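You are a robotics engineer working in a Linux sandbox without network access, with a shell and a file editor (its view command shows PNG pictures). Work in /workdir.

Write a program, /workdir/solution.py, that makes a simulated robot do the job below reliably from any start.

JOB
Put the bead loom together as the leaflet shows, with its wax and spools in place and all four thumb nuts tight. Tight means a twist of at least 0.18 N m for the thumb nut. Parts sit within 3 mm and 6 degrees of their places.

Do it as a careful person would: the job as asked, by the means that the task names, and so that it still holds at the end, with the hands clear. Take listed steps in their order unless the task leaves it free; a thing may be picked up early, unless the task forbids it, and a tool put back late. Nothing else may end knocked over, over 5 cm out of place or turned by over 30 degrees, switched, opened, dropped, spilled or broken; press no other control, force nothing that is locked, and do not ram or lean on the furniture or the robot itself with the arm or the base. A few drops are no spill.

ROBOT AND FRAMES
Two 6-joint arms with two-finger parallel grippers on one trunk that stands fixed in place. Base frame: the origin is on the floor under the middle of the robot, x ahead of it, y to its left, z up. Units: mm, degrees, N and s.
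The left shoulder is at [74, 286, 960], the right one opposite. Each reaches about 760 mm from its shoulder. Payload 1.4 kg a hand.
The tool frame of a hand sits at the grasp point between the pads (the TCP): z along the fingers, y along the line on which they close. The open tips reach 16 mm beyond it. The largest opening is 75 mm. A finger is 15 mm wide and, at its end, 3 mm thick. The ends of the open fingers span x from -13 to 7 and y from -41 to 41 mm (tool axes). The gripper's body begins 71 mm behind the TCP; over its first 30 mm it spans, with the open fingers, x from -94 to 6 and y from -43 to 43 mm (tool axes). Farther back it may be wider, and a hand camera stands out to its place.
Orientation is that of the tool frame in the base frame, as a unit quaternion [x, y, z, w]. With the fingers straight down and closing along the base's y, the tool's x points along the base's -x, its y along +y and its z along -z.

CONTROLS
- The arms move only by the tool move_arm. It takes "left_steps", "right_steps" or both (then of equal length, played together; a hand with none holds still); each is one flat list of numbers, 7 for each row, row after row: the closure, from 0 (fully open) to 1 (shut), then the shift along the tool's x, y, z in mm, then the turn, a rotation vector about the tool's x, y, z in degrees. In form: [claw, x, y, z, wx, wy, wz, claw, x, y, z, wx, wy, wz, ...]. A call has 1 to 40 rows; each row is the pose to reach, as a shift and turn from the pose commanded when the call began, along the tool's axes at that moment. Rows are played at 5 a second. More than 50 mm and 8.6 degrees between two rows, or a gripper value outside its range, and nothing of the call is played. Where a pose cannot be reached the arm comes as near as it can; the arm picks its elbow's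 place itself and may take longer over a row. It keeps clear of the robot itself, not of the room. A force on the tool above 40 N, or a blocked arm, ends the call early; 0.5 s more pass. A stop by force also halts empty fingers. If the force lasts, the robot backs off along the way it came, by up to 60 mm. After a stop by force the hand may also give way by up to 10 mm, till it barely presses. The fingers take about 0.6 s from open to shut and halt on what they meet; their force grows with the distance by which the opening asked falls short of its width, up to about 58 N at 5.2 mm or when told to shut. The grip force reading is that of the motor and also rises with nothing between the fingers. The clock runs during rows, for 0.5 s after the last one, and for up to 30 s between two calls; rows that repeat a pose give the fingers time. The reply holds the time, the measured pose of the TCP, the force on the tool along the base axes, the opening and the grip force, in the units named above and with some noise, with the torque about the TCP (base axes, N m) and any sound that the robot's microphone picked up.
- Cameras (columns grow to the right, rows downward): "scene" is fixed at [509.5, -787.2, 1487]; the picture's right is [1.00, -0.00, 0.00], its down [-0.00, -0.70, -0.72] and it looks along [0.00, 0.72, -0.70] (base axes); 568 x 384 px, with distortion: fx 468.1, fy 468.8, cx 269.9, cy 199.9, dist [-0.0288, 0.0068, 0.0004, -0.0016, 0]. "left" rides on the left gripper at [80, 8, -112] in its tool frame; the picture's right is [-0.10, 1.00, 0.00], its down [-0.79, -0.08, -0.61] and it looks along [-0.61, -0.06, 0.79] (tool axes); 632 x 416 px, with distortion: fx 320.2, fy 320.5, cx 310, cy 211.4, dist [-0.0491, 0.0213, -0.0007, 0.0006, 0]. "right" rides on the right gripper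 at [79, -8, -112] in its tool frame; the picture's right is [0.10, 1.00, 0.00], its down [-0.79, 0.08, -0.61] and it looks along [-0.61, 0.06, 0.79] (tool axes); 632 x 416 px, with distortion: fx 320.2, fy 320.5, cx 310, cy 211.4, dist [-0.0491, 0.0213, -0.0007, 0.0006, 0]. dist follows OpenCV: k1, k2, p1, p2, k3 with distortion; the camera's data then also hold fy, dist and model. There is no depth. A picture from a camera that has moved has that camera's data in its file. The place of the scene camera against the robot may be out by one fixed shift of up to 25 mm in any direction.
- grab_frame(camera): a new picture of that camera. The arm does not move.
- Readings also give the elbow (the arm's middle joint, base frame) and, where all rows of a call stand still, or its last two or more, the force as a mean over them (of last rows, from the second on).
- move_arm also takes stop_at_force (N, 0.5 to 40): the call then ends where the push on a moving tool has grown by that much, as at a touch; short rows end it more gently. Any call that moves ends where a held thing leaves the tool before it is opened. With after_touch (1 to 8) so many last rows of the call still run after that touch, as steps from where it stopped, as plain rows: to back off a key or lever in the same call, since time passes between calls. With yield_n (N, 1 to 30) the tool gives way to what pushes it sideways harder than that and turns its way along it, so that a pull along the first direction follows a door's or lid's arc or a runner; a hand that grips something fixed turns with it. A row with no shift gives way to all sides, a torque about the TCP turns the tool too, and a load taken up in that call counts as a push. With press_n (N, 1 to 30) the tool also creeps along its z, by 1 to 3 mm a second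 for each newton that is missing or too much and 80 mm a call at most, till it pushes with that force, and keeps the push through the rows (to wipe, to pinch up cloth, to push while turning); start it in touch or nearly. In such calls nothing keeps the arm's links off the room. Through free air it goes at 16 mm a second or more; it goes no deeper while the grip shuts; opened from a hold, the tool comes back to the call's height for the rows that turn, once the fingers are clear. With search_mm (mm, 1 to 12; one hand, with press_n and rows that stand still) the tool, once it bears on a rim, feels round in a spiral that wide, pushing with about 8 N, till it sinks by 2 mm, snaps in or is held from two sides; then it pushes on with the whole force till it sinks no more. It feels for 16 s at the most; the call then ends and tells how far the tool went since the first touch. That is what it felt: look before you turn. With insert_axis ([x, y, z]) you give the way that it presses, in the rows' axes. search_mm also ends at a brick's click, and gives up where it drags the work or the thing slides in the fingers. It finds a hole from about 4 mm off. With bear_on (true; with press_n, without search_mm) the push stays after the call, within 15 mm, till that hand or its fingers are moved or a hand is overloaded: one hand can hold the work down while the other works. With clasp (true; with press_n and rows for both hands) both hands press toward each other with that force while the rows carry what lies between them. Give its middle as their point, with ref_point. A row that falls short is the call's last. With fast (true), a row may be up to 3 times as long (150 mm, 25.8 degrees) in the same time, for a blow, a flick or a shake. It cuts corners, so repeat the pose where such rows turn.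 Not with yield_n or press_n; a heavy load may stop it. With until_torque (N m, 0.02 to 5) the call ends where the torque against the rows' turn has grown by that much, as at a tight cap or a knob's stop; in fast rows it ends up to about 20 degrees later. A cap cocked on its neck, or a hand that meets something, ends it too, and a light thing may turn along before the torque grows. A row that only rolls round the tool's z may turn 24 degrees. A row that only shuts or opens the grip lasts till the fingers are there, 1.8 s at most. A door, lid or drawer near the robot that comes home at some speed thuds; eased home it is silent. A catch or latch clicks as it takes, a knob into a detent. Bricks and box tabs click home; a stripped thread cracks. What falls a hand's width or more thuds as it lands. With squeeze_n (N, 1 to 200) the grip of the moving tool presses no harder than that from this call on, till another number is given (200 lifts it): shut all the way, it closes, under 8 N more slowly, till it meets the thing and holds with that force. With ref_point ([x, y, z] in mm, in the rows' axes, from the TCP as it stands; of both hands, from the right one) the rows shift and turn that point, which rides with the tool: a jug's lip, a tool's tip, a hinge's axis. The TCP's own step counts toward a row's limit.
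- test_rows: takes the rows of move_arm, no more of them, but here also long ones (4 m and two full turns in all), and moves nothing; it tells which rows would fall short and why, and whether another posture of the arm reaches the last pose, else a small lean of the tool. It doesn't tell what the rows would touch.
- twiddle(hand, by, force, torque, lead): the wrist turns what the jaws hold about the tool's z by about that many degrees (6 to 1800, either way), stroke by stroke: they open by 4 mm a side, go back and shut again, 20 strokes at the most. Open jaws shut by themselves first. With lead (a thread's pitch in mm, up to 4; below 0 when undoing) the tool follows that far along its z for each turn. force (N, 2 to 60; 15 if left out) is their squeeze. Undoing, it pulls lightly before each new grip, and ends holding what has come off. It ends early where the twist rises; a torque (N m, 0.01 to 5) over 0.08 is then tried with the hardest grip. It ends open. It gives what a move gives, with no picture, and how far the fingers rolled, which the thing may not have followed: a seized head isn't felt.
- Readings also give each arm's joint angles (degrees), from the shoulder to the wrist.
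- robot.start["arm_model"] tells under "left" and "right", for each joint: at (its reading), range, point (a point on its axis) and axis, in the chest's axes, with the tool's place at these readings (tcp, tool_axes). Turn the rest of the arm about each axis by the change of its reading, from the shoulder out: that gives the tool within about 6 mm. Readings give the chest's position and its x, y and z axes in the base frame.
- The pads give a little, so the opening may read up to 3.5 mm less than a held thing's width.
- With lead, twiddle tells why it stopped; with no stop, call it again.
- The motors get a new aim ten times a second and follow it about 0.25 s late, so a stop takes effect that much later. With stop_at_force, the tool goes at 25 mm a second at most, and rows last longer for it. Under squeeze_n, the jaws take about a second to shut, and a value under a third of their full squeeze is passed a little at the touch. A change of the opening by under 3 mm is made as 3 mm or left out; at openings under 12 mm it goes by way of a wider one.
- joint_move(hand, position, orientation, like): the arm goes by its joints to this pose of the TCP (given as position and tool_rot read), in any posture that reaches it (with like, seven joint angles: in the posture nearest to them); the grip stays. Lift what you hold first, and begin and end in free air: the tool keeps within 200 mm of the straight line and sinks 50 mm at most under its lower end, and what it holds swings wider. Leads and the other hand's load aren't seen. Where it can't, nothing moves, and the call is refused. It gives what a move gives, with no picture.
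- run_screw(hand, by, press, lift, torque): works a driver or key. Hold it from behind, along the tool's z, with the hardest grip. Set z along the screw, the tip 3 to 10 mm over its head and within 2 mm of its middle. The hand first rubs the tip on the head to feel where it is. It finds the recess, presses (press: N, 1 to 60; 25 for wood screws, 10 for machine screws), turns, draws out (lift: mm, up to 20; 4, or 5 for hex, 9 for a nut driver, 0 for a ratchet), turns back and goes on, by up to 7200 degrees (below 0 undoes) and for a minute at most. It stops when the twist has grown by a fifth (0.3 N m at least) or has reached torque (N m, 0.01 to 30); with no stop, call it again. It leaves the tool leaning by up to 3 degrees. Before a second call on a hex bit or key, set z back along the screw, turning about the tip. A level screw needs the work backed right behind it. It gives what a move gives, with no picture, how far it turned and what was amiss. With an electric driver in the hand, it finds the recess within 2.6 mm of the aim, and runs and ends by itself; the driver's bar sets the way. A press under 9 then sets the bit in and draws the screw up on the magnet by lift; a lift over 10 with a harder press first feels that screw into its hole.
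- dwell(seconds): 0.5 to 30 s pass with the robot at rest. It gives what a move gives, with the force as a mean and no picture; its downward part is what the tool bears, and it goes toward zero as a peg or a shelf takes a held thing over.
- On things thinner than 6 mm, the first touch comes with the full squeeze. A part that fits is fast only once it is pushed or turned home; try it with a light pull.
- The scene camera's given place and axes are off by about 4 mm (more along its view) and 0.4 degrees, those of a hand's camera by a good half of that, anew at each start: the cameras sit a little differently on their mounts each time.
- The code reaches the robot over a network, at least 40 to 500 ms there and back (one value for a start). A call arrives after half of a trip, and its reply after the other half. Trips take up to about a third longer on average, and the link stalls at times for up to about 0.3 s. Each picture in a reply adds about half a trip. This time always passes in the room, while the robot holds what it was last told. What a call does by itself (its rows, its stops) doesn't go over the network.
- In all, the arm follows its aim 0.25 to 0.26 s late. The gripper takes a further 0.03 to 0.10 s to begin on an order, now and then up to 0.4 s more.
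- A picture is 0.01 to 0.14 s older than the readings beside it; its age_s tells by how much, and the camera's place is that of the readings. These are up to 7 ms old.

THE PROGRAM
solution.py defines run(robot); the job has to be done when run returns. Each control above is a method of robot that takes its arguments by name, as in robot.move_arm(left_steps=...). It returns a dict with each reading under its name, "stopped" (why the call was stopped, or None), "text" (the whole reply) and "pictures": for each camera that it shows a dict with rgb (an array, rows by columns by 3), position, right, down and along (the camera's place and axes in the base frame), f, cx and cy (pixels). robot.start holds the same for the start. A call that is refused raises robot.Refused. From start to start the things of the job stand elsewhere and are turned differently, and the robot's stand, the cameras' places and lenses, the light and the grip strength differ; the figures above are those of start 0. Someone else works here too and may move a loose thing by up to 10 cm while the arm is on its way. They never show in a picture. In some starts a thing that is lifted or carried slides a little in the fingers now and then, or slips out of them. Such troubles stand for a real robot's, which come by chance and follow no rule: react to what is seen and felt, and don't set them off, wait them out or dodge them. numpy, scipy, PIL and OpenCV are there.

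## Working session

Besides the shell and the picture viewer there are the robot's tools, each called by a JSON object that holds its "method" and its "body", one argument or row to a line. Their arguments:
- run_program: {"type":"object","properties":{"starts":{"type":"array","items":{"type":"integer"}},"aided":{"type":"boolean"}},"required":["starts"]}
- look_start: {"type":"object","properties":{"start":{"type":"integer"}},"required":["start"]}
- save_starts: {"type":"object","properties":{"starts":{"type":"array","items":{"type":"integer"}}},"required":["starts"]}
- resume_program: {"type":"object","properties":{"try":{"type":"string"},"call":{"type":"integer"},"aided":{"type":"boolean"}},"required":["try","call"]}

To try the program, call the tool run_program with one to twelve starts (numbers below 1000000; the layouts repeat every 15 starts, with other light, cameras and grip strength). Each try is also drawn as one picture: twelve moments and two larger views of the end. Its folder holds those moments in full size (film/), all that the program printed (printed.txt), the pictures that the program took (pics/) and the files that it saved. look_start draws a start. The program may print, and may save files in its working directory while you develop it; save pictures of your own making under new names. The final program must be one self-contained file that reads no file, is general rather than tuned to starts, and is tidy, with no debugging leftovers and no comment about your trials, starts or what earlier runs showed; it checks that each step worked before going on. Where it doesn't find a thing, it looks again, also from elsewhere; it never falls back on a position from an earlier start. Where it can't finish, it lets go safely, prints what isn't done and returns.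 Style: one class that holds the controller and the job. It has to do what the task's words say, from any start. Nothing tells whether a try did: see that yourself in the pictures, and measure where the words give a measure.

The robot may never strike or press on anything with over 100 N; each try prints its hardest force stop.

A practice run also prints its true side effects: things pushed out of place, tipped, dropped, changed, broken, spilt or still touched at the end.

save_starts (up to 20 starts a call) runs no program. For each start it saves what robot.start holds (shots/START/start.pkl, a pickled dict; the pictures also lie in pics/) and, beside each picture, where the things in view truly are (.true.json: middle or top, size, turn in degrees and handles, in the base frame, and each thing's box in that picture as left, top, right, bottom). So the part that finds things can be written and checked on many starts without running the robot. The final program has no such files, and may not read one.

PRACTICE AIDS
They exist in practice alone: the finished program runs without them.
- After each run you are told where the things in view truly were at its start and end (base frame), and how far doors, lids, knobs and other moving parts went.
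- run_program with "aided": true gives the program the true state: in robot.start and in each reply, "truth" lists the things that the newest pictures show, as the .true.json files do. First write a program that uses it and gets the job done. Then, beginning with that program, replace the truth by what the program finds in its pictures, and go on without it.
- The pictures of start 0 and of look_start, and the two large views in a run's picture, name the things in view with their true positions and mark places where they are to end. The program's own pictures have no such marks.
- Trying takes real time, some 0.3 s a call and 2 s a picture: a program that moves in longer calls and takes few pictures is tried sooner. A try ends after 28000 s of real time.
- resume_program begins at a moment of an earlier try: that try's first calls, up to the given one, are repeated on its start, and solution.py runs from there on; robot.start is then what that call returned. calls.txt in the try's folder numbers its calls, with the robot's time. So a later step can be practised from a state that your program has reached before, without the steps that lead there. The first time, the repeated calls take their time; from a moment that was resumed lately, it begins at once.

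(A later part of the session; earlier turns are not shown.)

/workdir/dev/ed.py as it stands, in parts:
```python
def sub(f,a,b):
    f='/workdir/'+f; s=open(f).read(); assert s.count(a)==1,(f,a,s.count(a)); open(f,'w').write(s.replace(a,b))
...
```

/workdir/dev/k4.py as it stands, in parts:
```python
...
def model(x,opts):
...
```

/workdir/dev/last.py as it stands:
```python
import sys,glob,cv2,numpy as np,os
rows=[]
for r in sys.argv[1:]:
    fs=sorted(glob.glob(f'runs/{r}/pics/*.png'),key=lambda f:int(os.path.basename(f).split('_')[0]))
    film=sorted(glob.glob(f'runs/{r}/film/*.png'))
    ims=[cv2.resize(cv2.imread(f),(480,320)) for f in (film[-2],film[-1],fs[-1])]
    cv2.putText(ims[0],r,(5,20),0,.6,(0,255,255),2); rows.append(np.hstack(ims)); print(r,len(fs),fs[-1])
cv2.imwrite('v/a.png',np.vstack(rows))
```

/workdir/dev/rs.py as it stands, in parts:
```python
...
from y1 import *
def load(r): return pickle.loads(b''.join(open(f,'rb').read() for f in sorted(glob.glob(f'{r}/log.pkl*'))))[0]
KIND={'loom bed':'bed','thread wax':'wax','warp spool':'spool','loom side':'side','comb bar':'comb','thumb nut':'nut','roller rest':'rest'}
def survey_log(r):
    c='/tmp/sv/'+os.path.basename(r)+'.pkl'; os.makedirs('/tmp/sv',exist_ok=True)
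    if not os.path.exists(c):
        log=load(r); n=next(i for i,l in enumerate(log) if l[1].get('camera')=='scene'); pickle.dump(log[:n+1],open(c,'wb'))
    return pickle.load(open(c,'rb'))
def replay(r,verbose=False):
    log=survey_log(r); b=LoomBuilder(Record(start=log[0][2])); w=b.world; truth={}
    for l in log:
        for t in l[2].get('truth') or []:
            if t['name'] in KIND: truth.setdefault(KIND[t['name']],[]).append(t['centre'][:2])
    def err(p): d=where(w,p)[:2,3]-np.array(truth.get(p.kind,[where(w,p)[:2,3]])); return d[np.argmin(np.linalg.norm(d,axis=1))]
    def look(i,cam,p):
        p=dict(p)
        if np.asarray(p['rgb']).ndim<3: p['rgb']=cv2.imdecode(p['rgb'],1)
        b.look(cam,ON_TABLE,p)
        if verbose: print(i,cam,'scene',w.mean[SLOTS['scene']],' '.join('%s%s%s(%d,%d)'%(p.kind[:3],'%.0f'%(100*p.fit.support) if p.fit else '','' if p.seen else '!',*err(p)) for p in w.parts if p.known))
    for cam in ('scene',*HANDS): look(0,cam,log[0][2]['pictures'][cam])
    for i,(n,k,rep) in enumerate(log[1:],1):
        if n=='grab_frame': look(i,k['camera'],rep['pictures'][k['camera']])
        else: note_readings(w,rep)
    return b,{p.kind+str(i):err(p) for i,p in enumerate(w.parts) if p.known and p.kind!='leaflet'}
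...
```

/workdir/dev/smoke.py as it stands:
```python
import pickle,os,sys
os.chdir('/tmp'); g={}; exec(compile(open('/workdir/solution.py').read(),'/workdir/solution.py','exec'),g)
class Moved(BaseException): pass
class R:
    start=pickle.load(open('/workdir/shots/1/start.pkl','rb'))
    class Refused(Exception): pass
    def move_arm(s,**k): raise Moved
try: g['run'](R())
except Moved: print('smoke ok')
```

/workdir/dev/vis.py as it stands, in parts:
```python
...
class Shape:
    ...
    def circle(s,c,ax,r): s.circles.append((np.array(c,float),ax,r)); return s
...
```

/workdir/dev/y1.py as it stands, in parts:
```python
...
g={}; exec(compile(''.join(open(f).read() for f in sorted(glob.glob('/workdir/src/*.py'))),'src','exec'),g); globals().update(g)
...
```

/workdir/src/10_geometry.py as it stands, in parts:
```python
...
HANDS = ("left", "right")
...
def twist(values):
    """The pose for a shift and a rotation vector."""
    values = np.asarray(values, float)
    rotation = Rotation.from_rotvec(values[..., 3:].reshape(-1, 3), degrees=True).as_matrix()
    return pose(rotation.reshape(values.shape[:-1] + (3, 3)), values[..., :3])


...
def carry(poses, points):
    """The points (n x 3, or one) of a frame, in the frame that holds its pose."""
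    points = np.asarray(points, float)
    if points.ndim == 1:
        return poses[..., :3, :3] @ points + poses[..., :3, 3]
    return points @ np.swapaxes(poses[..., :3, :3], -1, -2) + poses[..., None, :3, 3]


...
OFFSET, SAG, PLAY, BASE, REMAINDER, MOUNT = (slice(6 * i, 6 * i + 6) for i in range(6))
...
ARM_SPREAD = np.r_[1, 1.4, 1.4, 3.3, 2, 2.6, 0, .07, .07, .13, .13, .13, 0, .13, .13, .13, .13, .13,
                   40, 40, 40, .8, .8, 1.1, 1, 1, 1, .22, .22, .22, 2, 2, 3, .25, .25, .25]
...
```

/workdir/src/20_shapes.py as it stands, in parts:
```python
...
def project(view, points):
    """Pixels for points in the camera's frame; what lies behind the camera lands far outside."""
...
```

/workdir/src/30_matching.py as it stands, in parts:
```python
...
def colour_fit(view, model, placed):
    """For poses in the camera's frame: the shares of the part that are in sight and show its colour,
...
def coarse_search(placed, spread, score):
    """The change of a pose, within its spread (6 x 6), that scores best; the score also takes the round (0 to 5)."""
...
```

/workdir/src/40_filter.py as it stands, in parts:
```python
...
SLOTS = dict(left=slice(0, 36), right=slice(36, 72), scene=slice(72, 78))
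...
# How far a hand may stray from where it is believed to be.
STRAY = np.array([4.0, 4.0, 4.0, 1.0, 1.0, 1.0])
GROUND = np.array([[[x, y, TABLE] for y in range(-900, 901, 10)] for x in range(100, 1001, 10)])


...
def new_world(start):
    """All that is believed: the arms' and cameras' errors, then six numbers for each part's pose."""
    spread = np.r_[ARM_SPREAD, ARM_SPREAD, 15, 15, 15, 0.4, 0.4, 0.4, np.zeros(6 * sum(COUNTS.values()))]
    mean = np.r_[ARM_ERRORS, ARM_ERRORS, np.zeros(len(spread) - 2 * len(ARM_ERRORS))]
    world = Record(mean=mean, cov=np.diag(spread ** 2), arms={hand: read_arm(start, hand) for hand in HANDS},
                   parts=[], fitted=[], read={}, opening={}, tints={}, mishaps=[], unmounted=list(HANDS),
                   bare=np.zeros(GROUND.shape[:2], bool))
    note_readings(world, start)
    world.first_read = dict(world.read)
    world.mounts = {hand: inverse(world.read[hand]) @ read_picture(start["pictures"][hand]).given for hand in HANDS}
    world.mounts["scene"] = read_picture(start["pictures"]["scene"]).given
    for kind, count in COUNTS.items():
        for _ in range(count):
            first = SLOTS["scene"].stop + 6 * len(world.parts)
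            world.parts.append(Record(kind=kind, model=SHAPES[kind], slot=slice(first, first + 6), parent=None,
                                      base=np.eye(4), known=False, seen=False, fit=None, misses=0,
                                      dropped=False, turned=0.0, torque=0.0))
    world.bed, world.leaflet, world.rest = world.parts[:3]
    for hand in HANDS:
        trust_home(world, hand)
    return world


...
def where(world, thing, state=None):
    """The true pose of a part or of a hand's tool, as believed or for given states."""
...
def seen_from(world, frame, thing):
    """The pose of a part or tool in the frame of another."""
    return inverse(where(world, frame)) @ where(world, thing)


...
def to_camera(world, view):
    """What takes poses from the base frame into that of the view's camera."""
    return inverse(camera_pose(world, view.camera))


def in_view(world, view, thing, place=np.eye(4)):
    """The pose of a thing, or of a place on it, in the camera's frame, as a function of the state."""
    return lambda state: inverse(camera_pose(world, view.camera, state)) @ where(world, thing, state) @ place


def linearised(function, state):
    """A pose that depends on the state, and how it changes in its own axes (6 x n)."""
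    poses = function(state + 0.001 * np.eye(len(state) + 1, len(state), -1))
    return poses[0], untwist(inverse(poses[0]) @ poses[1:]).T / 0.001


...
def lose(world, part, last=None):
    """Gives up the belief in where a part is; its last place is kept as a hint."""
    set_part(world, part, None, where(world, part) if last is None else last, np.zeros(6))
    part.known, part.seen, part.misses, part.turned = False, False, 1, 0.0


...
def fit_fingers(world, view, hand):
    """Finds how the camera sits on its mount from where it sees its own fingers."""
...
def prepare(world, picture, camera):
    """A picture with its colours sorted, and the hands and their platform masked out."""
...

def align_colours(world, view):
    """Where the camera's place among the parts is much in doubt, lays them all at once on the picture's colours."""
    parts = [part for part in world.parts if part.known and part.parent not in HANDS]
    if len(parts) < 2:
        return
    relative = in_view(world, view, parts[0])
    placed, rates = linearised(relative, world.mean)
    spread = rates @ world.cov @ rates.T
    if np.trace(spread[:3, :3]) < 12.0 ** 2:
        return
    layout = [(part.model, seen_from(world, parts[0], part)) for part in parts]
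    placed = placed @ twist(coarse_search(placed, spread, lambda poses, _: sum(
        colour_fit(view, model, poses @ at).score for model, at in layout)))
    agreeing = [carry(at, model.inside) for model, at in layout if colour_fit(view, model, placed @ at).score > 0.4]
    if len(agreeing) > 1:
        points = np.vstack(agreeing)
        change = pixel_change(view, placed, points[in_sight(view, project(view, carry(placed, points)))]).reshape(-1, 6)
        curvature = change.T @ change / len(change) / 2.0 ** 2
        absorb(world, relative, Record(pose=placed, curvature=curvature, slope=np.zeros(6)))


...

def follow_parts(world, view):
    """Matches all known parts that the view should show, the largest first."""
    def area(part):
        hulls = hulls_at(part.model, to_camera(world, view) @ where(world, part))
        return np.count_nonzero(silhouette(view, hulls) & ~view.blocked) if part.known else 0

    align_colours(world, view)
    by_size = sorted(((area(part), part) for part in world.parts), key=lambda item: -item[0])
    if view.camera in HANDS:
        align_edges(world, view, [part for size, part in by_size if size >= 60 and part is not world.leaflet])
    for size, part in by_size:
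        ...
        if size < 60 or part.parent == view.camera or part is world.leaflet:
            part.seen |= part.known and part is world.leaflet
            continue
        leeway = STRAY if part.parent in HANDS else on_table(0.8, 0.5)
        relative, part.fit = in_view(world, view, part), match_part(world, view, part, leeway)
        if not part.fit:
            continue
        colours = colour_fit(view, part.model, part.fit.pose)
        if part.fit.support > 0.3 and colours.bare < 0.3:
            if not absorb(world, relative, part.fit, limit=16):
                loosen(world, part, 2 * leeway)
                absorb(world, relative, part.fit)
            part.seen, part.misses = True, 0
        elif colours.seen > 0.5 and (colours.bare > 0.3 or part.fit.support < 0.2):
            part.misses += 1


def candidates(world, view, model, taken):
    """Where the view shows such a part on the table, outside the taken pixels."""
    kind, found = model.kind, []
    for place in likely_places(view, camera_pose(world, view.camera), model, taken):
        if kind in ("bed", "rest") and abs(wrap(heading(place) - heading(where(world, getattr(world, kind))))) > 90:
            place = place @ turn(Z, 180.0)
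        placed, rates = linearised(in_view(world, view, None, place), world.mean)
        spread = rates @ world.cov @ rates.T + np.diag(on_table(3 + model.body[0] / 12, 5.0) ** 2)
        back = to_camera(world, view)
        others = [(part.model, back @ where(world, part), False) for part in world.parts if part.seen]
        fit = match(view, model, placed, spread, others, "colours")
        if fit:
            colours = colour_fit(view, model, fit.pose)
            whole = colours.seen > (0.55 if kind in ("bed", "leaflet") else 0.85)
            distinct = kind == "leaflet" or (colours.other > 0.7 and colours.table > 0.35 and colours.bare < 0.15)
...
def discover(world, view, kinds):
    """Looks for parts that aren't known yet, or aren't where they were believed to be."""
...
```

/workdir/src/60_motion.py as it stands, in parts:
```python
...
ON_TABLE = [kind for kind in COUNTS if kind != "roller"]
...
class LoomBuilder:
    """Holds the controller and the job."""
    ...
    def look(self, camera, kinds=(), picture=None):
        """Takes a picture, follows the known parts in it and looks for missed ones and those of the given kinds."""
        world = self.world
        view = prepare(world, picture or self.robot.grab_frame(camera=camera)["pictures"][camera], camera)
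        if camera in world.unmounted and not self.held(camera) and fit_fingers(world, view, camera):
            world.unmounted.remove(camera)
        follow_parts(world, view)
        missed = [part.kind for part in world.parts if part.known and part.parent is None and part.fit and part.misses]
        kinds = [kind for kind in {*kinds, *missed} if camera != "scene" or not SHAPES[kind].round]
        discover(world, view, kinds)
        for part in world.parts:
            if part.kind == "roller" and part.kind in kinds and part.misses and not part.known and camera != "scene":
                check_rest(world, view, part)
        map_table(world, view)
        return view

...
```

View /workdir/v/b.png

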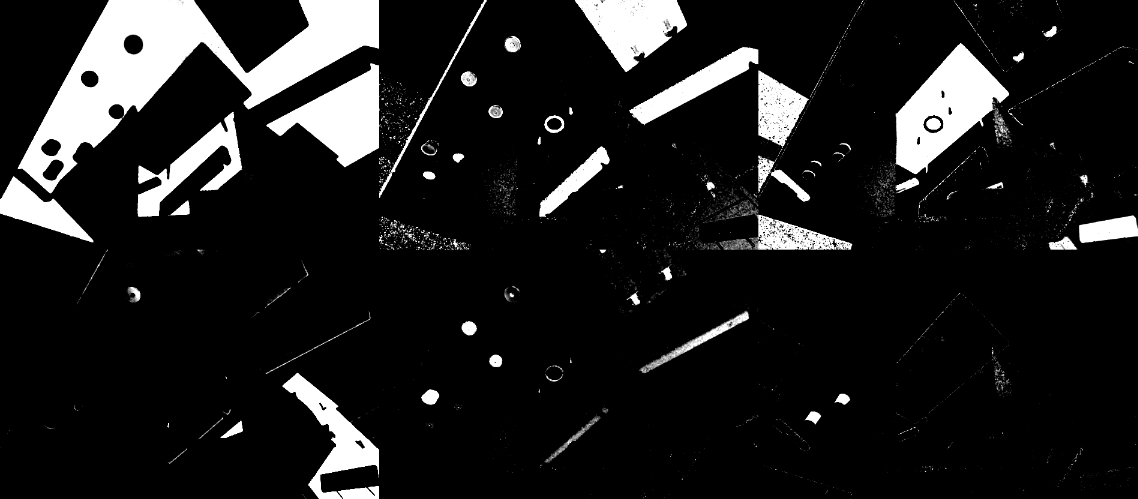

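```bash
cd /workdir/dev; cat y1.py | head -20; cat > /tmp/t2.py <<'E'
import sys; sys.path.insert(0,'/workdir/dev')
from rs import *
import time
r=glob.glob('/workdir/runs/069_start190')[0]
log=survey_log(r); b=LoomBuilder(Record(start=log[0][2])); w=world=b.world
def pic(p):
    p=dict(p)
    if np.asarray(p['rgb']).ndim<3: p['rgb']=cv2.imdecode(p['rgb'],1)
    return p
b.look('scene',ON_TABLE,pic(log[0][2]['pictures']['scene']))
p=pic(log[0][2]['pictures']['left'])
view=prepare(w,p,'left'); print(fit_fingers(w,view,'left'), w.mean[SLOTS['left']][MOUNT])
parts = [part for part in world.parts if part.known and part.parent not in HANDS]
relative = in_view(world, view, parts[0])
placed, rates = linearised(relative, world.mean)
spread = rates @ world.cov @ rates.T
print(np.sqrt(np.diag(spread)))
layout = [(part.model, seen_from(world, parts[0], part)) for part in parts]
sc=lambda poses, _: sum(colour_fit(view, model, poses @ at).score for model, at in layout)
def cs(seed,first=1200,wide=1.5):
    draws = np.random.default_rng(seed)
    values, vectors = np.linalg.eigh(spread)
    scale = vectors * np.sqrt(np.maximum(values, 0))
    middle, scatter = np.zeros(6), wide * np.eye(6)
    for number, count in enumerate((first, 400, 300, 300, 300, 200)):
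        samples = middle + draws.standard_normal((count, 6)) @ scatter.T
        scores = sc(placed @ twist(samples @ scale.T), number) - 0.004 * (samples ** 2).sum(axis=1)
        best = samples[np.argsort(-scores)[:16]]
        middle = best[:6].mean(axis=0)
        scatter = np.linalg.cholesky(np.cov(best.T) + 0.15 * scatter @ scatter.T)
    pl=placed@twist(scale@middle)
    return np.linalg.norm(middle), [round(float(colour_fit(view,m,pl@at).score),2) for m,at in layout]
for s in range(8):
    t=time.time(); print(s,cs(s),round(time.time()-t,2))
for s in range(4): print(s,cs(s,5000))
E
python3 /tmp/t2.py
```

```text
import pickle,glob,sys,re,numpy as np,os,time,copy
g={}; exec(compile(''.join(open(f).read() for f in sorted(glob.glob('/workdir/src/*.py'))),'src','exec'),g); globals().update(g)
np.set_printoptions(linewidth=200,suppress=True,precision=1)
def base_world(r):
    f=min(glob.glob(r+'/ck_*.pkl'),key=lambda f:int(re.findall(r'\d+',f)[-1])); w=pickle.load(open(f,'rb'))['world']
    for p in w.parts: p.model=SHAPES[p.kind]; p.torque=0.0
    return w
def outline(kind,at):
    m=SHAPES[kind]
    if kind=='leaflet': pts=skin([-210,0,0],[210,190,1],4)
    elif m.round: pts=ring(np.zeros(3),Z,m.body[0],24)[0]
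    else: pts=skin([*m.corners.min(0)[:2],0],[*m.corners.max(0)[:2],1],4)
    return np.unique(carry(at,pts)[:,:2].round(1),axis=0)
def gap(a,b): return KDTree(a).query(b)[0].min()
RUNS={}
for r in sorted(glob.glob('/workdir/runs/05[356]_*')): RUNS.setdefault(int(r.split('start')[1])%15,[]).append(r)
if __name__=='__main__':
    for L in range(15):
        w=base_world(RUNS[L][0]); ps=[p for p in w.parts if p.known and p.kind!='roller']; o=[outline(p.kind,where(w,p)) for p in ps]
        LF=where(w,w.leaflet)
True [ 1.1 -0.5  0.3 -0.1  0.1  0.2]
[28.3 22.6 17.3  2.2  3.8  3. ]
0 (np.float64(3.8034129748057097), [0.11, 0.41, 0.54, 0.08, 0.28]) 0.17
1 (np.float64(3.7341430936851254), [0.12, 0.41, 0.56, 0.1, 0.29]) 0.12
2 (np.float64(3.5676847559145), [0.04, 0.39, 0.56, 0.11, 0.29]) 0.12
3 (np.float64(3.888690247849147), [0.11, 0.39, 0.56, 0.12, 0.3]) 0.13
4 (np.float64(4.43391023768083), [0.08, 0.42, 0.54, 0.09, 0.28]) 0.12
5 (np.float64(3.4615726793591954), [-0.02, 0.41, 0.54, 0.11, 0.3]) 0.12
6 (np.float64(3.634178399900183), [0.03, 0.41, 0.55, 0.09, 0.29]) 0.12
7 (np.float64(4.313309005255125), [0.1, 0.41, 0.54, 0.09, 0.32]) 0.12
0 (np.float64(4.1110483277935765), [0.1, 0.39, 0.54, 0.09, 0.32])
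1 (np.float64(3.955840395481074), [0.1, 0.39, 0.55, 0.08, 0.28])
2 (np.float64(3.5817868069941183), [0.05, 0.41, 0.54, 0.11, 0.29])
3 (np.float64(4.078903153142834), [0.09, 0.39, 0.56, 0.12, 0.29])
```

```bash
cd /workdir/dev; cat >> /tmp/t1.py <<'E'
img=np.ascontiguousarray(p['rgb']).copy(); img[view.blocked]//=3
back=to_camera(w,view)
for part in w.parts:
    if part.known:
        for q in project(view,carry(back@where(w,part),part.model.inside)):
            if np.isfinite(q).all() and abs(q).max()<2000: cv2.circle(img,tuple(int(x) for x in q),1,(0,255,0),-1)
cv2.imwrite('/workdir/v/b.png',img[...,::-1])
E
python3 /tmp/t1.py >/dev/null; grep -n "^def " ../src/20_shapes.py ../src/10_geometry.py | wc -l; sed -n '/^def project/,/^def visible_edges/p' ../src/20_shapes.py ../src/10_geometry.py
```

```text
48
def project(view, points):
    """Pixels for points in the camera's frame; what lies behind the camera lands far outside."""
    k1, k2, p1, p2, _ = view.distortion
    depth = np.maximum(points[..., 2], 1.0)
    x, y = points[..., 0] / depth, points[..., 1] / depth
    square = np.minimum(x * x + y * y, 2.0)
    radial = 1 + square * (k1 + square * k2)
    bend_x, bend_y = np.clip(x, -2, 2), np.clip(y, -2, 2)
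    pixels = np.stack([x * radial + 2 * p1 * bend_x * bend_y + p2 * (square + 2 * bend_x ** 2),
                       y * radial + 2 * p2 * bend_x * bend_y + p1 * (square + 2 * bend_y ** 2)], axis=-1)
    return np.clip(pixels * view.focal + view.centre, -9999, 9999)


def in_sight(view, pixels, border=3):
    inside = ((pixels > border) & (pixels < view.size - 1 - border)).all(axis=-1)
    columns, rows = np.moveaxis(np.where(inside[..., None], np.round(pixels), 0).astype(int), -1, 0)
    return inside & ~view.blocked[rows, columns]


def sightings(view, points):
    """For points in the camera's frame: whether each is in sight, and its row and column if so."""
    pixels = project(view, points)
    seen = in_sight(view, pixels, 1)
    columns, rows = np.moveaxis(np.where(seen[..., None], np.round(pixels), 0).astype(int), -1, 0)
    return seen, rows, columns


def silhouette(view, hulls):
    """The pixels that convex solids, given in the camera's frame, cover."""
    mask = np.zeros(view.blocked.shape, np.uint8)
    for hull in hulls:
        ahead = hull[hull[:, 2] > 15]
        if len(ahead) >= 3:
            outline = cv2.convexHull(np.round(project(view, ahead) * 8).astype(np.int32))
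            cv2.fillConvexPoly(mask, outline, 1, shift=3)
    return mask


def visible_edges(view, model, placed, solids, pitch=3.0):
```

View /workdir/v/b.png

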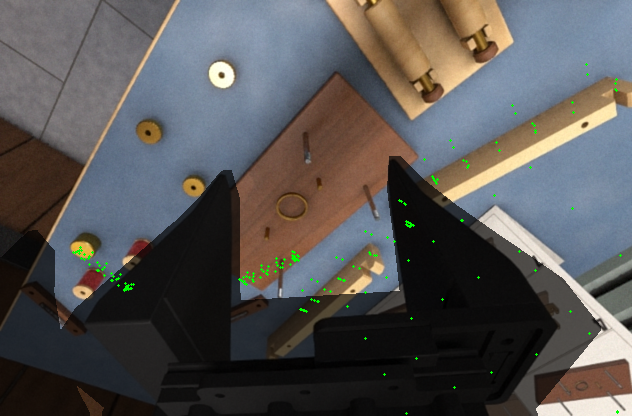

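```bash
cd /workdir/dev; cp -r ../src /tmp/src_068; python3 - <<'E'
from ed import *
sub(F,'''STRAY = np.array([4.0, 4.0, 4.0, 1.0, 1.0, 1.0])
''','''STRAY = np.array([4.0, 4.0, 4.0, 1.0, 1.0, 1.0])
SCENE_SPREAD = np.array([15.0, 15.0, 15.0, 0.4, 0.4, 0.4])
''')
sub(F,'''np.r_[ARM_SPREAD, ARM_SPREAD, 15, 15, 15, 0.4, 0.4, 0.4, np.zeros''','''np.r_[ARM_SPREAD, ARM_SPREAD, SCENE_SPREAD, np.zeros''')
sub(F,'''def align_colours(world, view):
    """Where the camera's place among the parts is much in doubt, lays them all at once on the picture's colours."""
    parts = [part for part in world.parts if part.known and part.parent not in HANDS]
    if len(parts) < 2:
        return
    relative = in_view(world, view, parts[0])
    placed, rates = linearised(relative, world.mean)
    spread = rates @ world.cov @ rates.T
    if np.trace(spread[:3, :3]) < 12.0 ** 2:
        return
    layout = [(part.model, seen_from(world, parts[0], part)) for part in parts]
    placed = placed @ twist(coarse_search(placed, spread, lambda poses, _: sum(
''','''def in_doubt(world, view, part):
    """Tells whether a part's place against the view's camera is known only roughly."""
    rates = linearised(in_view(world, view, part), world.mean)[1][:3]
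    return np.trace(rates @ world.cov @ rates.T) > 12.0 ** 2


def align_colours(world, view):
    """Where the camera's place among the parts is in doubt, lays them all at once on the picture's colours."""
    parts = [part for part in world.parts if part.known and part.parent not in HANDS]
    if len(parts) < 2 or not in_doubt(world, view, parts[0]):
        return
    relative = in_view(world, view, parts[0])
    placed, rates = linearised(relative, world.mean)
    layout = [(part.model, seen_from(world, parts[0], part)) for part in parts]
    placed = placed @ twist(coarse_search(placed, rates @ world.cov @ rates.T, lambda poses, _: sum(
''')
sub(F,'''    """Matches all known parts that the view should show, the largest first."""
''','''    """Matches all known parts that the view should show, the largest first; if none fits, nothing is learnt."""
''')
sub(F,'''    align_colours(world, view)
    by_size''','''    belief = world.mean.copy(), world.cov.copy()
    doubted = {id(part) for part in world.parts if part.known and in_doubt(world, view, part)}
    align_colours(world, view)
    by_size''')
sub(F,'''        if part.fit.support > 0.3 and colours.bare < 0.3:
            if not absorb''','''        if part.fit.support > (0.5 if id(part) in doubted else 0.3) and colours.bare < 0.3:
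            if not absorb''')
sub(F,'''            part.misses += 1

''','''            part.misses += 1
    if not any(part.seen and part.fit for part in world.parts):
        world.mean, world.cov = belief


def question_scene(world, view):
    """If most of the long parts aren't where the scene camera should see them, finds that camera's place anew."""
    seen = [part.seen for part in world.parts if part.fit and not part.model.round]
    if seen.count(False) > max(seen.count(True), 2):
        slot = SLOTS["scene"]
        world.mean[slot] = world.cov[slot] = world.cov[:, slot] = 0
        world.cov[slot, slot] = np.diag(SCENE_SPREAD ** 2)
        lose(world, world.leaflet)
        follow_parts(world, view)
        discover(world, view, ["leaflet"])

''')
sub(T,'''        follow_parts(world, view)
        missed =''','''        follow_parts(world, view)
        if camera == "scene":
            question_scene(world, view)
        missed =''')
E
time python3 rs.py 069_start190; cat ed.py | head -8
```

```text
0 scene scene [ 1.2  2.8 16.4  0.5 -0.5  0.1] lea83(0,0) sid75(3,10) sid54(7,10) com74(1,12) com74(2,11)
0 left scene [ 1.2  2.8 16.4  0.5 -0.5  0.1] bed72(0,-6) lea(0,0) sid15!(3,10) sid10!(7,10) com23!(1,12) com12!(2,11) spo71(-9,-15) wax77(-9,-12) nut75(-6,-4) nut77(-4,-7) nut75(-3,-2)
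0 right scene [13.5  5.7 13.9  0.4 -0.6  0.2] bed65(1,1) lea(0,0) sid70(0,-1) sid68(3,1) com!(-3,0) com76(0,-1) spo!(1,-3) spo74(0,-1) wax77(0,-2) nut74(0,0) nut71(0,0) nut70(0,0) nut68(0,-2)
3 left scene [11.9  6.  13.6  0.4 -0.6  0.2] bed75(0,2) lea(0,0) sid75(0,0) sid76(3,2) com!(-3,2) com!(0,0) spo!(0,-2) spo!(0,0) wax!(0,-2) nut!(-1,1) nut78(0,0) nut77(-1,1) nut!(0,-1)
5 left scene [ 7.5  7.6 10.3  0.4 -0.3 -0. ] bed75(0,2) lea(0,0) sid58(0,1) sid78(0,2) com79(-3,0) com!(-1,1) spo67(-1,0) spo69(-1,0) wax75(-1,0) nut74(-1,1) nut76(-1,0) nut76(-2,1) nut71(-1,0)
7 left scene [ 7.4  7.  10.4  0.4 -0.3  0. ] bed72(0,2) lea(0,0) sid77(0,1) sid74(1,3) com!(-3,0) com!(0,1) spo!(0,0) spo!(-1,0) wax!(-1,0) nut!(-1,1) nut!(0,0) nut!(-1,1) nut!(0,0)
10 right scene [ 8.8  5.9 10.9  0.4 -0.4 -0.1] bed72(1,2) lea(0,0) res64(0,3) sid67(1,1) sid76(2,2) com!(-1,0) com77(0,0) spo70(0,0) spo72(0,0) wax71(0,0) nut73(0,1) nut73(0,0) nut69(0,1) nut74(0,0)
12 right scene [ 7.3  5.2  9.7  0.4 -0.3 -0. ] bed71(1,2) lea(0,0) res!(0,3) sid76(1,1) sid!(2,2) com77(-1,0) com78(0,0) spo!(0,0) spo71(0,0) wax76(0,0) nut70(0,1) nut72(0,1) nut63(0,1) nut66(0,0)
14 right scene [ 7.6  4.9  9.4  0.4 -0.3 -0.1] bed70(1,2) lea(0,0) res!(0,3) sid70(1,0) sid!(2,2) com!(0,0) com78(0,0) spo72(0,0) spo71(0,0) wax74(0,0) nut72(0,1) nut71(0,0) nut!(0,1) nut75(1,0)
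16 scene scene [10.1  0.5  6.3  0.2 -0.4 -0.1] bed73(1,2) lea(0,0) res80(0,3) sid77(1,0) sid74(2,2) com75(0,0) com75(0,0) spo72(0,0) spo77(0,0) wax80(0,0) nut83(0,1) nut82(0,0) nut81(0,1) nut79(0,0)
def sub(f,a,b):
    f='/workdir/'+f; s=open(f).read(); assert s.count(a)==1,(f,a,s.count(a)); open(f,'w').write(s.replace(a,b))
def between(f,a,b,new):
    f='/workdir/'+f; s=open(f).read(); i=s.index(a); j=s.index(b,i+1); open(f,'w').write(s[:i]+new+s[j:])
G,S,M,F,P,O,T='src/10_geometry.py','src/20_shapes.py','src/30_matching.py','src/40_filter.py','src/50_planning.py','src/60_motion.py','dev/trace.py'Traceback (most recent call last):
  File "<stdin>", line 65, in <module>
  File "/workdir/dev/ed.py", line 2, in sub
    f='/workdir/'+f; s=open(f).read(); assert s.count(a)==1,(f,a,s.count(a)); open(f,'w').write(s.replace(a,b))
                                              ^^^^^^^^^^^^^
AssertionError: ('/workdir/dev/trace.py', '        follow_parts(world, view)\n        missed =', 0)

real	0m14.344s
user	0m15.489s
sys	0m0.270s
```

```bash
cd /workdir/dev; python3 - <<'E'
from ed import *
sub(O,'''        follow_parts(world, view)
        missed =''','''        follow_parts(world, view)
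        if camera == "scene":
            question_scene(world, view)
        missed =''')
E
cat > /tmp/t3.py <<'E'
import sys; sys.path.insert(0,'/workdir/dev')
import y1
src=open('/workdir/src/40_filter.py').read()
i=src.index('def follow_parts'); j=src.index('def question_scene')
exec(src[i:j].replace('world.mean, world.cov = belief','pass'),y1.g)
import rs
rs.replay('/workdir/runs/069_start190',True)
E
python3 /tmp/t3.py | tail -2
```

```text
14 right scene [-14.9  52.8   6.1   0.1  -0.7  -0.2] bed74(4,-4) lea(0,0) res!(1,-4) sid6!(-55,26) sid!(2,-3) com!(6,-8) com78(6,-4) spo73(5,-7) spo72(4,-5) wax75(5,-7) nut72(3,-5) nut!(2,-5) nut71(3,-5) nut75(6,-6)
16 scene scene [  5.  -12.8   1.1  -0.4   0.2  -0.5] bed72(3,-4) lea70(0,0) res82(1,-4) sid75(3,-5) sid74(2,-4) com76(5,-8) com75(4,-6) spo73(4,-7) spo75(3,-6) wax81(4,-7) nut83(2,-5) nut82(1,-5) nut82(3,-6) nut79(5,-6)
```

```bash
cd /workdir/dev; cat > rsall.py <<'E'
"""rsall.py k: half k of all aided runs' surveys"""
from rs import *
import y1
k=int(sys.argv[1]); seen=set(); runs=[]
for r in sorted(glob.glob('/workdir/runs/0[56]*_start*'),reverse=True):
    s=r.split('start')[1]
    if glob.glob(r+'/log.pkl*') and s not in seen and 'grab_frame' in open(r+'/calls.txt').read() and not r.split('/')[-1][:3] in ('062','063','064','065'): seen.add(s); runs.append(r)
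events=[]
orig=y1.g['follow_parts']
def spy(w,v):
    orig(w,v)
    fits=[p for p in w.parts if p.fit]
    if fits and not any(p.seen for p in fits): events.append('back:%s(%s)'%(v.camera,','.join('%d'%(100*p.fit.support) for p in fits)))
    elif sum(not p.seen and p.fit.count>40 for p in fits)>1: events.append('some:%s(%s)'%(v.camera,','.join('%d'%(100*p.fit.support) for p in fits)))
y1.g['follow_parts']=spy
for r in runs[k::2]:
    events.clear()
    try:
        b,e=replay(r); E=np.array(list(e.values())); m=np.median(E,axis=0)
        print(os.path.basename(r),len(e),'L' if b.world.leaflet.known else '-','common %.0f'%np.linalg.norm(m),'worst %.0f'%np.linalg.norm(E-m,axis=1).max(),*events,flush=True)
    except Exception as x: print(os.path.basename(r),'ERR',repr(x)[:80],flush=True)
E
export OMP_NUM_THREADS=1 OPENBLAS_NUM_THREADS=1; (python3 rsall.py 0 > /tmp/rs0.txt 2>&1 &) ; (python3 rsall.py 1 > /tmp/rs1.txt 2>&1 &); cd /workdir; cat src/*.py > solution.py; python3 dev/lint.py | tail -5 | cut -c1-300; python3 dev/smoke.py | tail -3; sed -n '420,$p' src/60_motion.py
```

```text
unused top ['run']
unused local build_shapes {'points'}
unused __init__
no docstring ['other_hand', 'unit', 'pose', 'shift', 'turn', 'inverse', 'standing', 'heading', 'wrap', 'box_corners', 'box_edges', 'unmasked', 'in_sight', 'own_colour', 'loosen', 'cells', 'part_points', 'free_seats', 'cheapest', 'run', '__init__', 'grip', 'held', 'park', 'make_way_for', 'glance', 'd
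long 0 of 2389
smoke ok

    def set_aside(self, hand):
        """Puts what the hand holds on a free spot of the table."""
        move = plan_set_down(self.world, hand, self.held(hand))
        if not np.isfinite(move.cost):
            raise Setback(f"there is no free spot for the {self.held(hand).kind}")
        self.bring(move)
        self.release(move)

    def pass_on(self, giver):
        """Holds a fallen part out in the air, and takes it by its top with the other hand."""
        def solids():
            return [carry(where(world, giver), hull) for hull in hand_hulls(world.opening[giver])]

        world, part, taker = self.world, self.held(giver), other_hand(giver)
        move = plan_pass(world, giver, part)
        if not np.isfinite(move.cost):
            raise Setback(f"the {part.kind} can't be passed on")
        self.travel(giver, move.place @ seen_from(world, part, giver))
        self.watch_load(changed(move, hand=giver))
        self.travel(taker, where(world, part) @ move.take @ shift(-RUN_UP * Z), move.opening,
                    solids() + [carry(where(world, part), part.model.corners)])
        for back in (65, 32, 0):
            self.look(taker)
            if not part.seen:
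                raise Setback(f"the {part.kind} can't be seen in the other hand")
            goal = where(world, part) @ move.take @ shift(-back * Z)
            (self.settle if back else self.reach)(taker, goal)
        part.model = SHAPES[part.kind]
        self.seize(move, goal)
        self.grip(giver, min(world.opening[giver] + 24, FULL_OPENING))
        self.slide(giver, where(world, giver) @ shift(-RUN_UP / 2 * Z))
        self.slide(taker, goal @ shift(-RUN_UP * Z))
        self.watch_load(move)
        self.park(taker, solids())
        self.park(giver)

    def carry_out(self, move):
        """Drags or carries a part as planned; one that has fallen is set down the right way up, or nearer to that."""
        part = move.part
        if not np.isfinite(move.cost):
            lose(self.world, part)
            raise Setback(f"a {part.kind} can't be reached")
        if move.grip is None:
            return self.drag(move)
        self.take(move)
        if not part.model.fall:
            self.bring(move)
            return self.release(move)
        if not SHAPES[part.kind].round:
            self.pass_on(move.hand)
        self.set_aside(part.parent)

    def recover(self):
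        """After a setback: raises the hands and empties them."""
        world = self.world
        for hand in HANDS:
            load = self.held(hand)
            if load and not self.grips(hand, load):
                let_fall(world, load)
            if not self.held(hand) and self.openings[hand] == 0:
                self.grip(hand, min(world.opening[hand] + 12, FULL_OPENING))
            tool = where(world, hand)
            if tool[2, 3] < TABLE + 150:
                self.settle(hand, self.above(hand, tool, TABLE + 160 - tool[2, 3]))
            if self.held(hand):
                self.set_aside(hand)

    # ---------------------------------------------------------------------------------- thumb nuts

    def stroke(self, hand, nut, tools, squeeze, last):
        """Grips a nut, turns it along the tool poses and swings the open fingers back.

        A running stroke ends where the twist rises; a last stroke goes on while the fingers slip.
        Tells whether the nut resisted.
        """
        world = self.world
        loosen(world, world.bed, on_table(0.7, 0.4))
        loosen(world, nut, [0, 0, 0.3, 0, 0, 0])
        self.look(hand)
        tools = shift(-1.5 * Z) @ where(world, nut) @ (tools[:int(LAST_STROKE / STROKE_STEP) + 1] if last else tools)
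        self.reach(hand, tools[0], 2.8)
        self.grip(hand, 0.0, squeeze_n=squeeze)
        if nut.misses and not self.grips(hand, nut):
            let_fall(world, nut)
            raise Setback("a nut isn't on its stud")
        rows, resisted = reading_for(world, hand, shift(-Z) @ tools[:0:-2 if last else -4][::-1]), False
        if self.grips(hand, nut) and not last:
            resisted = not self.play(hand, rows, until_torque=SEATED_TORQUE, fast=True)
        elif self.grips(hand, nut) and self.play(hand, rows):
            torque = self.reply[hand + "_wrist_torque"][2]
            resisted, nut.torque = torque > TIGHT_TORQUE, max(nut.torque, torque)
        done = np.argmax(np.einsum("nij,ij->n", tools[:, :3, :3], where(world, hand)[:3, :3]))
        resisted = resisted and self.grips(hand, nut)
        nut.turned += done * STROKE_STEP * self.grips(hand, nut)
        nut.base[2, 3] = seats("nut")[0][2, 3] - min(nut.turned / 360 * NUT_PITCH, NUT_TRAVEL)
        back = reading_for(world, hand, shift(6 * Z) @ tools[:done + 1:6][::-1])
        if not self.play(hand, [self.aims[hand], *back], NUT_OPENING, fast=True):
            self.sweep(hand, back, fast=True)
        return resisted

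    def tighten(self, nut):
        """Runs a nut down its stud and draws it tight; both the count of its turns and the twist have to show that."""
        world, full = self.world, 360 * NUT_TRAVEL / NUT_PITCH
        seat = standing(*nut.base[:2, 3], 0, seats("nut")[0][2, 3] - NUT_TRAVEL)
        plan = strokes_for(world, height_maps(world, [nut]), where(world, world.bed) @ seat)
        hand, span, resisted, stops = plan.hand, (len(plan.tools) - 1) * STROKE_STEP, 0, 0
        if span < 36:
            raise Setback("a nut can't be reached for turning")
        self.make_way_for(hand)
        self.travel(hand, self.above(hand, where(world, nut) @ plan.tools[0], 30), NUT_OPENING)
        self.look(hand)
        if not self.confirm_bed():
            raise Setback("the bed stands elsewhere")
        self.settle(hand, self.above(hand, where(world, nut) @ plan.tools[0], 14))
        for number in range(10 + int(1.2 * max(full - nut.turned, 0) / span)):
            overdue = nut.turned > full + 200
            last = resisted > 0 or (overdue and number % 2 == 1)
            squeeze = 200.0 if overdue else NUT_SQUEEZE
            resisted = resisted + 1 if self.stroke(hand, nut, plan.tools, squeeze, last) else 0
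            stops += resisted and nut.turned > full + 20
            if last and (stops > 3 or resisted > 3 or (stops and resisted)):
                print(f"Thumb nut tight: {nut.turned / 360:.1f} turns, {nut.torque:.2f} N m at the wrist.")
                fit_in(world, nut, seat)
                return self.slide(hand, self.above(hand, where(world, hand), 30))
        if not nut.seen:
            let_fall(world, nut)
        raise Setback("a nut doesn't come tight")

    # ------------------------------------------------------------------------------------ the job

    def advance(self, kind):
        """Does the next thing for this step of the leaflet; tells whether there was any."""
        world = self.world
        parts = [part for part in world.parts if part.kind == kind]
        slack = [part for part in parts if part.parent is world.bed]
        sought = [part for part in parts if part.dropped and not part.known] or parts
        fallen = [part for part in parts if part.known and part.model.fall]
        if not world.bed.known:
            self.search("bed", lambda: world.bed.known)
        elif slack:
            self.tighten(slack[0])
        elif sought and not any(part.known for part in sought):
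            self.search(kind, lambda: any(part.known for part in sought))
        elif fallen:
            self.carry_out(plan_pick(world, fallen[0]))
        elif parts:
            self.carry_out((kind == "side" and plan_clearing(world)) or plan_move(world, kind))
        else:
            return False
        return True

    def persist(self, action, patience):
        """Repeats an action till it has nothing more to do, or has gone wrong too often."""
        setbacks, troubled = 0, False
        for _ in range(6 * patience):
            try:
                if troubled:
                    self.recover()
                troubled = False
                if not action():
                    return
            except (Setback, self.robot.Refused) as setback:
                setbacks, troubled = setbacks + 1, True
                print(f"Setback: {setback}.")
                self.world.mishaps.append(self.errand)
                if setbacks > patience:
                    raise
        raise Deadlock("a step doesn't come to an end")

    def undone(self):
        """What is still missing from the loom."""
        world = self.world
        missing = [f"{len(free_seats(world, kind))} x {kind} not in place" for kind in STEPS if free_seats(world, kind)]
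        slack = sum(part.kind == "nut" for part in world.parts)
        return missing + [f"{slack} x nut not tight"] * (slack > 0)

    def build(self):
        for camera in ("scene", *HANDS):
            self.look(camera, ON_TABLE, self.robot.start["pictures"][camera])
        try:
            self.persist(self.survey, 3)
            for kind in STEPS:
                self.persist(lambda: self.advance(kind), 4 + 2 * COUNTS[kind])
        except (Setback, Deadlock, self.robot.Refused) as setback:
            print(f"Giving up: {setback}.")
        for action in (self.recover, lambda: self.park("left"), lambda: self.park("right")):
            try:
                action()
            except (Setback, self.robot.Refused) as setback:
                print(f"While withdrawing: {setback}.")
        print("Not done: " + "; ".join(self.undone()) + "." if self.undone() else "The loom is assembled.")


def run(robot):
    LoomBuilder(robot).build()
```

```bash
cd /workdir/dev; python3 - <<'E'
from ed import *
sub(F,'''if part.known and in_doubt(world, view, part)}''','''if part.known and part.parent is None and in_doubt(world, view, part)}''')
E
cd /workdir; cat src/*.py > solution.py; python3 dev/lint.py | tail -1; python3 dev/smoke.py | tail -1; sleep 540; cat /tmp/rs0.txt /tmp/rs1.txt | sort | cut -c1-150
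```

```text
long 0 of 2389
smoke ok
052_start108 ERR StopIteration()
053_start67 13 L common 1 worst 2 some:scene(25,76,36,7,4,14,50,0,0,71,0,19,5) some:scene(25,79,38,11,3,15,54,0,0,72,0,34,6)
053_start68 13 L common 1 worst 2 some:scene(11,72,72,69,25,0,4,12,10,0,3,79)
053_start69 12 L common 1 worst 4
053_start70 13 L common 1 worst 2
053_start71 13 L common 0 worst 3
053_start72 13 L common 1 worst 2
053_start73 12 L common 4 worst 3
053_start74 13 L common 1 worst 3 back:left(24)
053_start76 12 L common 1 worst 3
053_start77 12 L common 1 worst 2
054_start75 ERR KeyError('left')
055_start78 12 L common 1 worst 3
055_start79 13 L common 2 worst 3
055_start80 12 L common 4 worst 4
055_start81 12 L common 3 worst 4 some:scene(52,77,64,14,6,4,33,0,58,79)
055_start82 13 L common 1 worst 2
055_start83 13 L common 1 worst 2
055_start84 12 L common 0 worst 3 some:scene(38,76,72,0,11,4,77,25,40,0)
055_start85 13 L common 1 worst 2
055_start86 12 L common 1 worst 3 some:scene(63,82,15,8,50,68,69,13,61,63,66,63)
055_start87 12 L common 1 worst 4 some:scene(26,75,69,2,3,0,8,30,69,14,3) some:scene(26,72,69,7,5,0,9,34,76,18,4)
055_start88 13 L common 4 worst 3
055_start90 13 L common 0 worst 2
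056_start117 12 L common 2 worst 3 some:scene(34,74,59,18,4,45,54,73)
056_start118 11 - common 4 worst 3
056_start89 12 L common 1 worst 3
056_start91 12 L common 1 worst 3
056_start92 12 L common 2 worst 2
056_start93 13 L common 1 worst 3 back:left(26)
056_start94 13 L common 1 worst 3
056_start95 13 L common 3 worst 3
056_start97 12 L common 1 worst 3
056_start98 11 L common 1 worst 4
056_start99 12 L common 1 worst 2
057_start96 ERR KeyError('left')
059_start132 12 L common 1 worst 3
059_start133 12 L common 4 worst 3
059_start134 13 L common 1 worst 3
059_start137 12 L common 2 worst 3
059_start138 13 L common 0 worst 2
059_start145 13 L common 1 worst 2
059_start153 13 L common 1 worst 3
060_start135 ERR KeyError('left')
061_start136 12 L common 2 worst 3
061_start139 13 L common 1 worst 3
061_start140 12 L common 4 worst 3
061_start141 13 L common 3 worst 3
061_start142 13 L common 0 worst 2 some:scene(12,61,22,52,80,0,0,0,81,0,34,1)
061_start143 13 L common 1 worst 2
061_start144 12 L common 1 worst 3 some:scene(60,78,41,3,0,47,75,79,76,74,1,15)
061_start146 12 L common 0 worst 3
061_start148 12 L common 5 worst 2 some:scene(70,26,48,73,72,72,76,79,80,79)
061_start150 13 L common 1 worst 2 back:right(42,36)
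061_start152 11 L common 2 worst 3
061_start163 12 L common 3 worst 3
066_start164 12 - common 2 worst 3 some:scene(40,59,29,0,0,0,0,0,72,62,34,11) some:scene(43,63,30,0,1,4,0,10,71,62,34,10)
066_start165 13 L common 1 worst 2
066_start166 12 L common 1 worst 2
066_start167 12 L common 2 worst 2
066_start168 13 L common 1 worst 2
066_start169 13 L common 1 worst 3
066_start170 13 L common 3 worst 3
066_start171 11 L common 2 worst 4
066_start172 13 L common 1 worst 3
066_start173 13 L common 1 worst 3
066_start174 12 L common 1 worst 3
066_start175 13 L common 1 worst 2
067_start176 13 L common 1 worst 4
067_start177 11 L common 2 worst 4
067_start178 11 L common 3 worst 3
067_start179 11 L common 1 worst 3
067_start180 13 L common 2 worst 2
067_start181 12 L common 1 worst 4
067_start182 12 L common 2 worst 3
067_start183 13 L common 1 worst 3
067_start184 13 L common 2 worst 4
067_start185 13 L common 2 worst 2
067_start186 13 L common 2 worst 3 some:scene(24,69,50,6,8,1,76,8,27,2,75) some:scene(24,72,48,4,19,0,77,10,28,3,74)
067_start187 13 L common 1 worst 2 some:scene(13,1,71,71,79,68,0,44,75,1,67,5,67)
069_start190 13 L common 1 worst 3 back:left(15,10,23,11)
```

```bash
cd /workdir/dev; pkill -f rsall.py; python3 - <<'E'
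from ed import *
sub(F,'''    """If most of the long parts aren't where the scene camera should see them, finds that camera's place anew."""
    seen = [part.seen for part in world.parts if part.fit and not part.model.round]
    if seen.count(False) > max(seen.count(True), 2):
''','''    """If the scene camera sees the bare table in the place of many parts, finds that camera's place anew."""
    if sum(colour_fit(view, part.model, part.fit.pose).bare > 0.3 for part in world.parts if part.fit) > 3:
''')
E
python3 /tmp/t3.py | tail -1 &
cat > /tmp/t4.py <<'E'
import sys; sys.path.insert(0,'/workdir/dev')
from rs import *
import y1
orig=y1.g['question_scene']; ev=[]
def spy(w,v):
    ev.append(sum(colour_fit(v,p.model,p.fit.pose).bare>0.3 for p in w.parts if p.fit)); orig(w,v)
y1.g['question_scene']=spy
for r in sys.argv[1:]:
    ev.clear(); b,e=replay(glob.glob('/workdir/runs/'+r)[0]); print(r,len(e),b.world.leaflet.known,ev,[p.kind for p in b.world.parts if not p.known and p.kind!='roller'],flush=True)
E
export OMP_NUM_THREADS=1; python3 /tmp/t4.py 053_start67 053_start68 055_start81 055_start84 055_start86 055_start87 056_start117 061_start142 & python3 /tmp/t4.py 061_start144 066_start164 067_start186 067_start187 056_start118 067_start177 067_start178 067_start179; wait
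```

```text
053_start67 13 True [0, np.int64(0)] []
061_start144 12 True [0, np.int64(0)] ['side']
16 scene scene [  5.  -12.8   1.1  -0.4   0.2  -0.5] bed72(3,-4) lea70(0,0) res82(1,-4) sid75(3,-5) sid74(2,-4) com76(5,-8) com75(4,-6) spo73(4,-7) spo75(3,-6) wax81(4,-7) nut83(2,-5) nut82(1,-5) nut82(3,-6) nut79(5,-6)
053_start68 13 True [0, np.int64(0)] []
066_start164 12 True [0, np.int64(0)] ['side']
055_start81 12 True [0, np.int64(0)] ['side']
067_start186 13 True [0, np.int64(0)] []
067_start187 13 True [0, np.int64(0)] []
055_start84 12 True [0, np.int64(0)] ['side']
055_start86 12 True [0, np.int64(0)] ['side']
056_start118 11 False [0, np.int64(0)] ['leaflet', 'rest', 'side']
067_start177 11 True [0, np.int64(0)] ['side', 'side']
055_start87 12 True [0, np.int64(0)] ['side']
056_start117 12 True [0, np.int64(0)] ['side']
067_start178 11 True [0, np.int64(0)] ['rest', 'side']
061_start142 13 True [0, np.int64(0)] []
067_start179 11 True [0, np.int64(0)] ['side', 'side']
```

```bash
cd /workdir/dev; sed -i "s#glob.glob('/workdir/src/\*.py')#glob.glob(os.environ.get('SRC','/workdir/src')+'/*.py')#" y1.py; cat > /tmp/t5.py <<'E'
import sys; sys.path.insert(0,'/workdir/dev')
from rs import *
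for r in sys.argv[1:]:
    b,e=replay(glob.glob('/workdir/runs/'+r)[0]); print(r,len(e),[p.kind for p in b.world.parts if not p.known and p.kind!='roller'],flush=True)
E
export OMP_NUM_THREADS=1; SRC=/tmp/src_068 python3 /tmp/t5.py 056_start118 067_start177 & SRC=/tmp/src_068 python3 /tmp/t5.py 067_start178 067_start179; wait; cd /workdir; cat src/*.py > solution.py; python3 dev/lint.py | tail -1; python3 dev/smoke.py | tail -1; diff /tmp/solution_068.py solution.py; cp solution.py /tmp/solution_070.py; python3 dev/last.py 068_start188 068_start191 068_start193 068_start196
```

```text
067_start178 11 ['rest', 'side']
056_start118 11 ['leaflet', 'rest', 'side']
067_start179 11 ['side', 'side']
067_start177 11 ['side', 'side']
long 0 of 2388
smoke ok
746a747
> SCENE_SPREAD = np.array([15.0, 15.0, 15.0, 0.4, 0.4, 0.4])
757c758
<     spread = np.r_[ARM_SPREAD, ARM_SPREAD, 15, 15, 15, 0.4, 0.4, 0.4, np.zeros(6 * sum(COUNTS.values()))]
---
>     spread = np.r_[ARM_SPREAD, ARM_SPREAD, SCENE_SPREAD, np.zeros(6 * sum(COUNTS.values()))]
961a963,968
> def in_doubt(world, view, part):
>     """Tells whether a part's place against the view's camera is known only roughly."""
>     rates = linearised(in_view(world, view, part), world.mean)[1][:3]
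>     return np.trace(rates @ world.cov @ rates.T) > 12.0 ** 2
> 
> 
963c970
<     """Where the camera's place among the parts is much in doubt, lays them all at once on the picture's colours."""
---
>     """Where the camera's place among the parts is in doubt, lays them all at once on the picture's colours."""
965c972
<     if len(parts) < 2:
---
>     if len(parts) < 2 or not in_doubt(world, view, parts[0]):
969,971d975
<     spread = rates @ world.cov @ rates.T
<     if np.trace(spread[:3, :3]) < 12.0 ** 2:
<         return
973c977
<     placed = placed @ twist(coarse_search(placed, spread, lambda poses, _: sum(
---
>     placed = placed @ twist(coarse_search(placed, rates @ world.cov @ rates.T, lambda poses, _: sum(
1032c1036
<     """Matches all known parts that the view should show, the largest first."""
---
>     """Matches all known parts that the view should show, the largest first; if none fits, nothing is learnt."""
1036a1041,1042
>     belief = world.mean.copy(), world.cov.copy()
>     doubted = {id(part) for part in world.parts if part.known and part.parent is None and in_doubt(world, view, part)}
1053c1059
<         if part.fit.support > 0.3 and colours.bare < 0.3:
---
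>         if part.fit.support > (0.5 if id(part) in doubted else 0.3) and colours.bare < 0.3:
1059a1066,1078
>     if not any(part.seen and part.fit for part in world.parts):
>         world.mean, world.cov = belief
> 
> 
> def question_scene(world, view):
>     """If the scene camera sees the bare table in the place of many parts, finds that camera's place anew."""
>     if sum(colour_fit(view, part.model, part.fit.pose).bare > 0.3 for part in world.parts if part.fit) > 3:
>         slot = SLOTS["scene"]
>         world.mean[slot] = world.cov[slot] = world.cov[:, slot] = 0
>         world.cov[slot, slot] = np.diag(SCENE_SPREAD ** 2)
>         lose(world, world.leaflet)
>         follow_parts(world, view)
>         discover(world, view, ["leaflet"])
1897a1917,1918
>         if camera == "scene":
>             question_scene(world, view)
068_start188 149 runs/068_start188/pics/752_left.png
068_start191 158 runs/068_start191/pics/751_left.png
068_start193 143 runs/068_start193/pics/692_right.png
068_start196 219 runs/068_start196/pics/962_left.png
```

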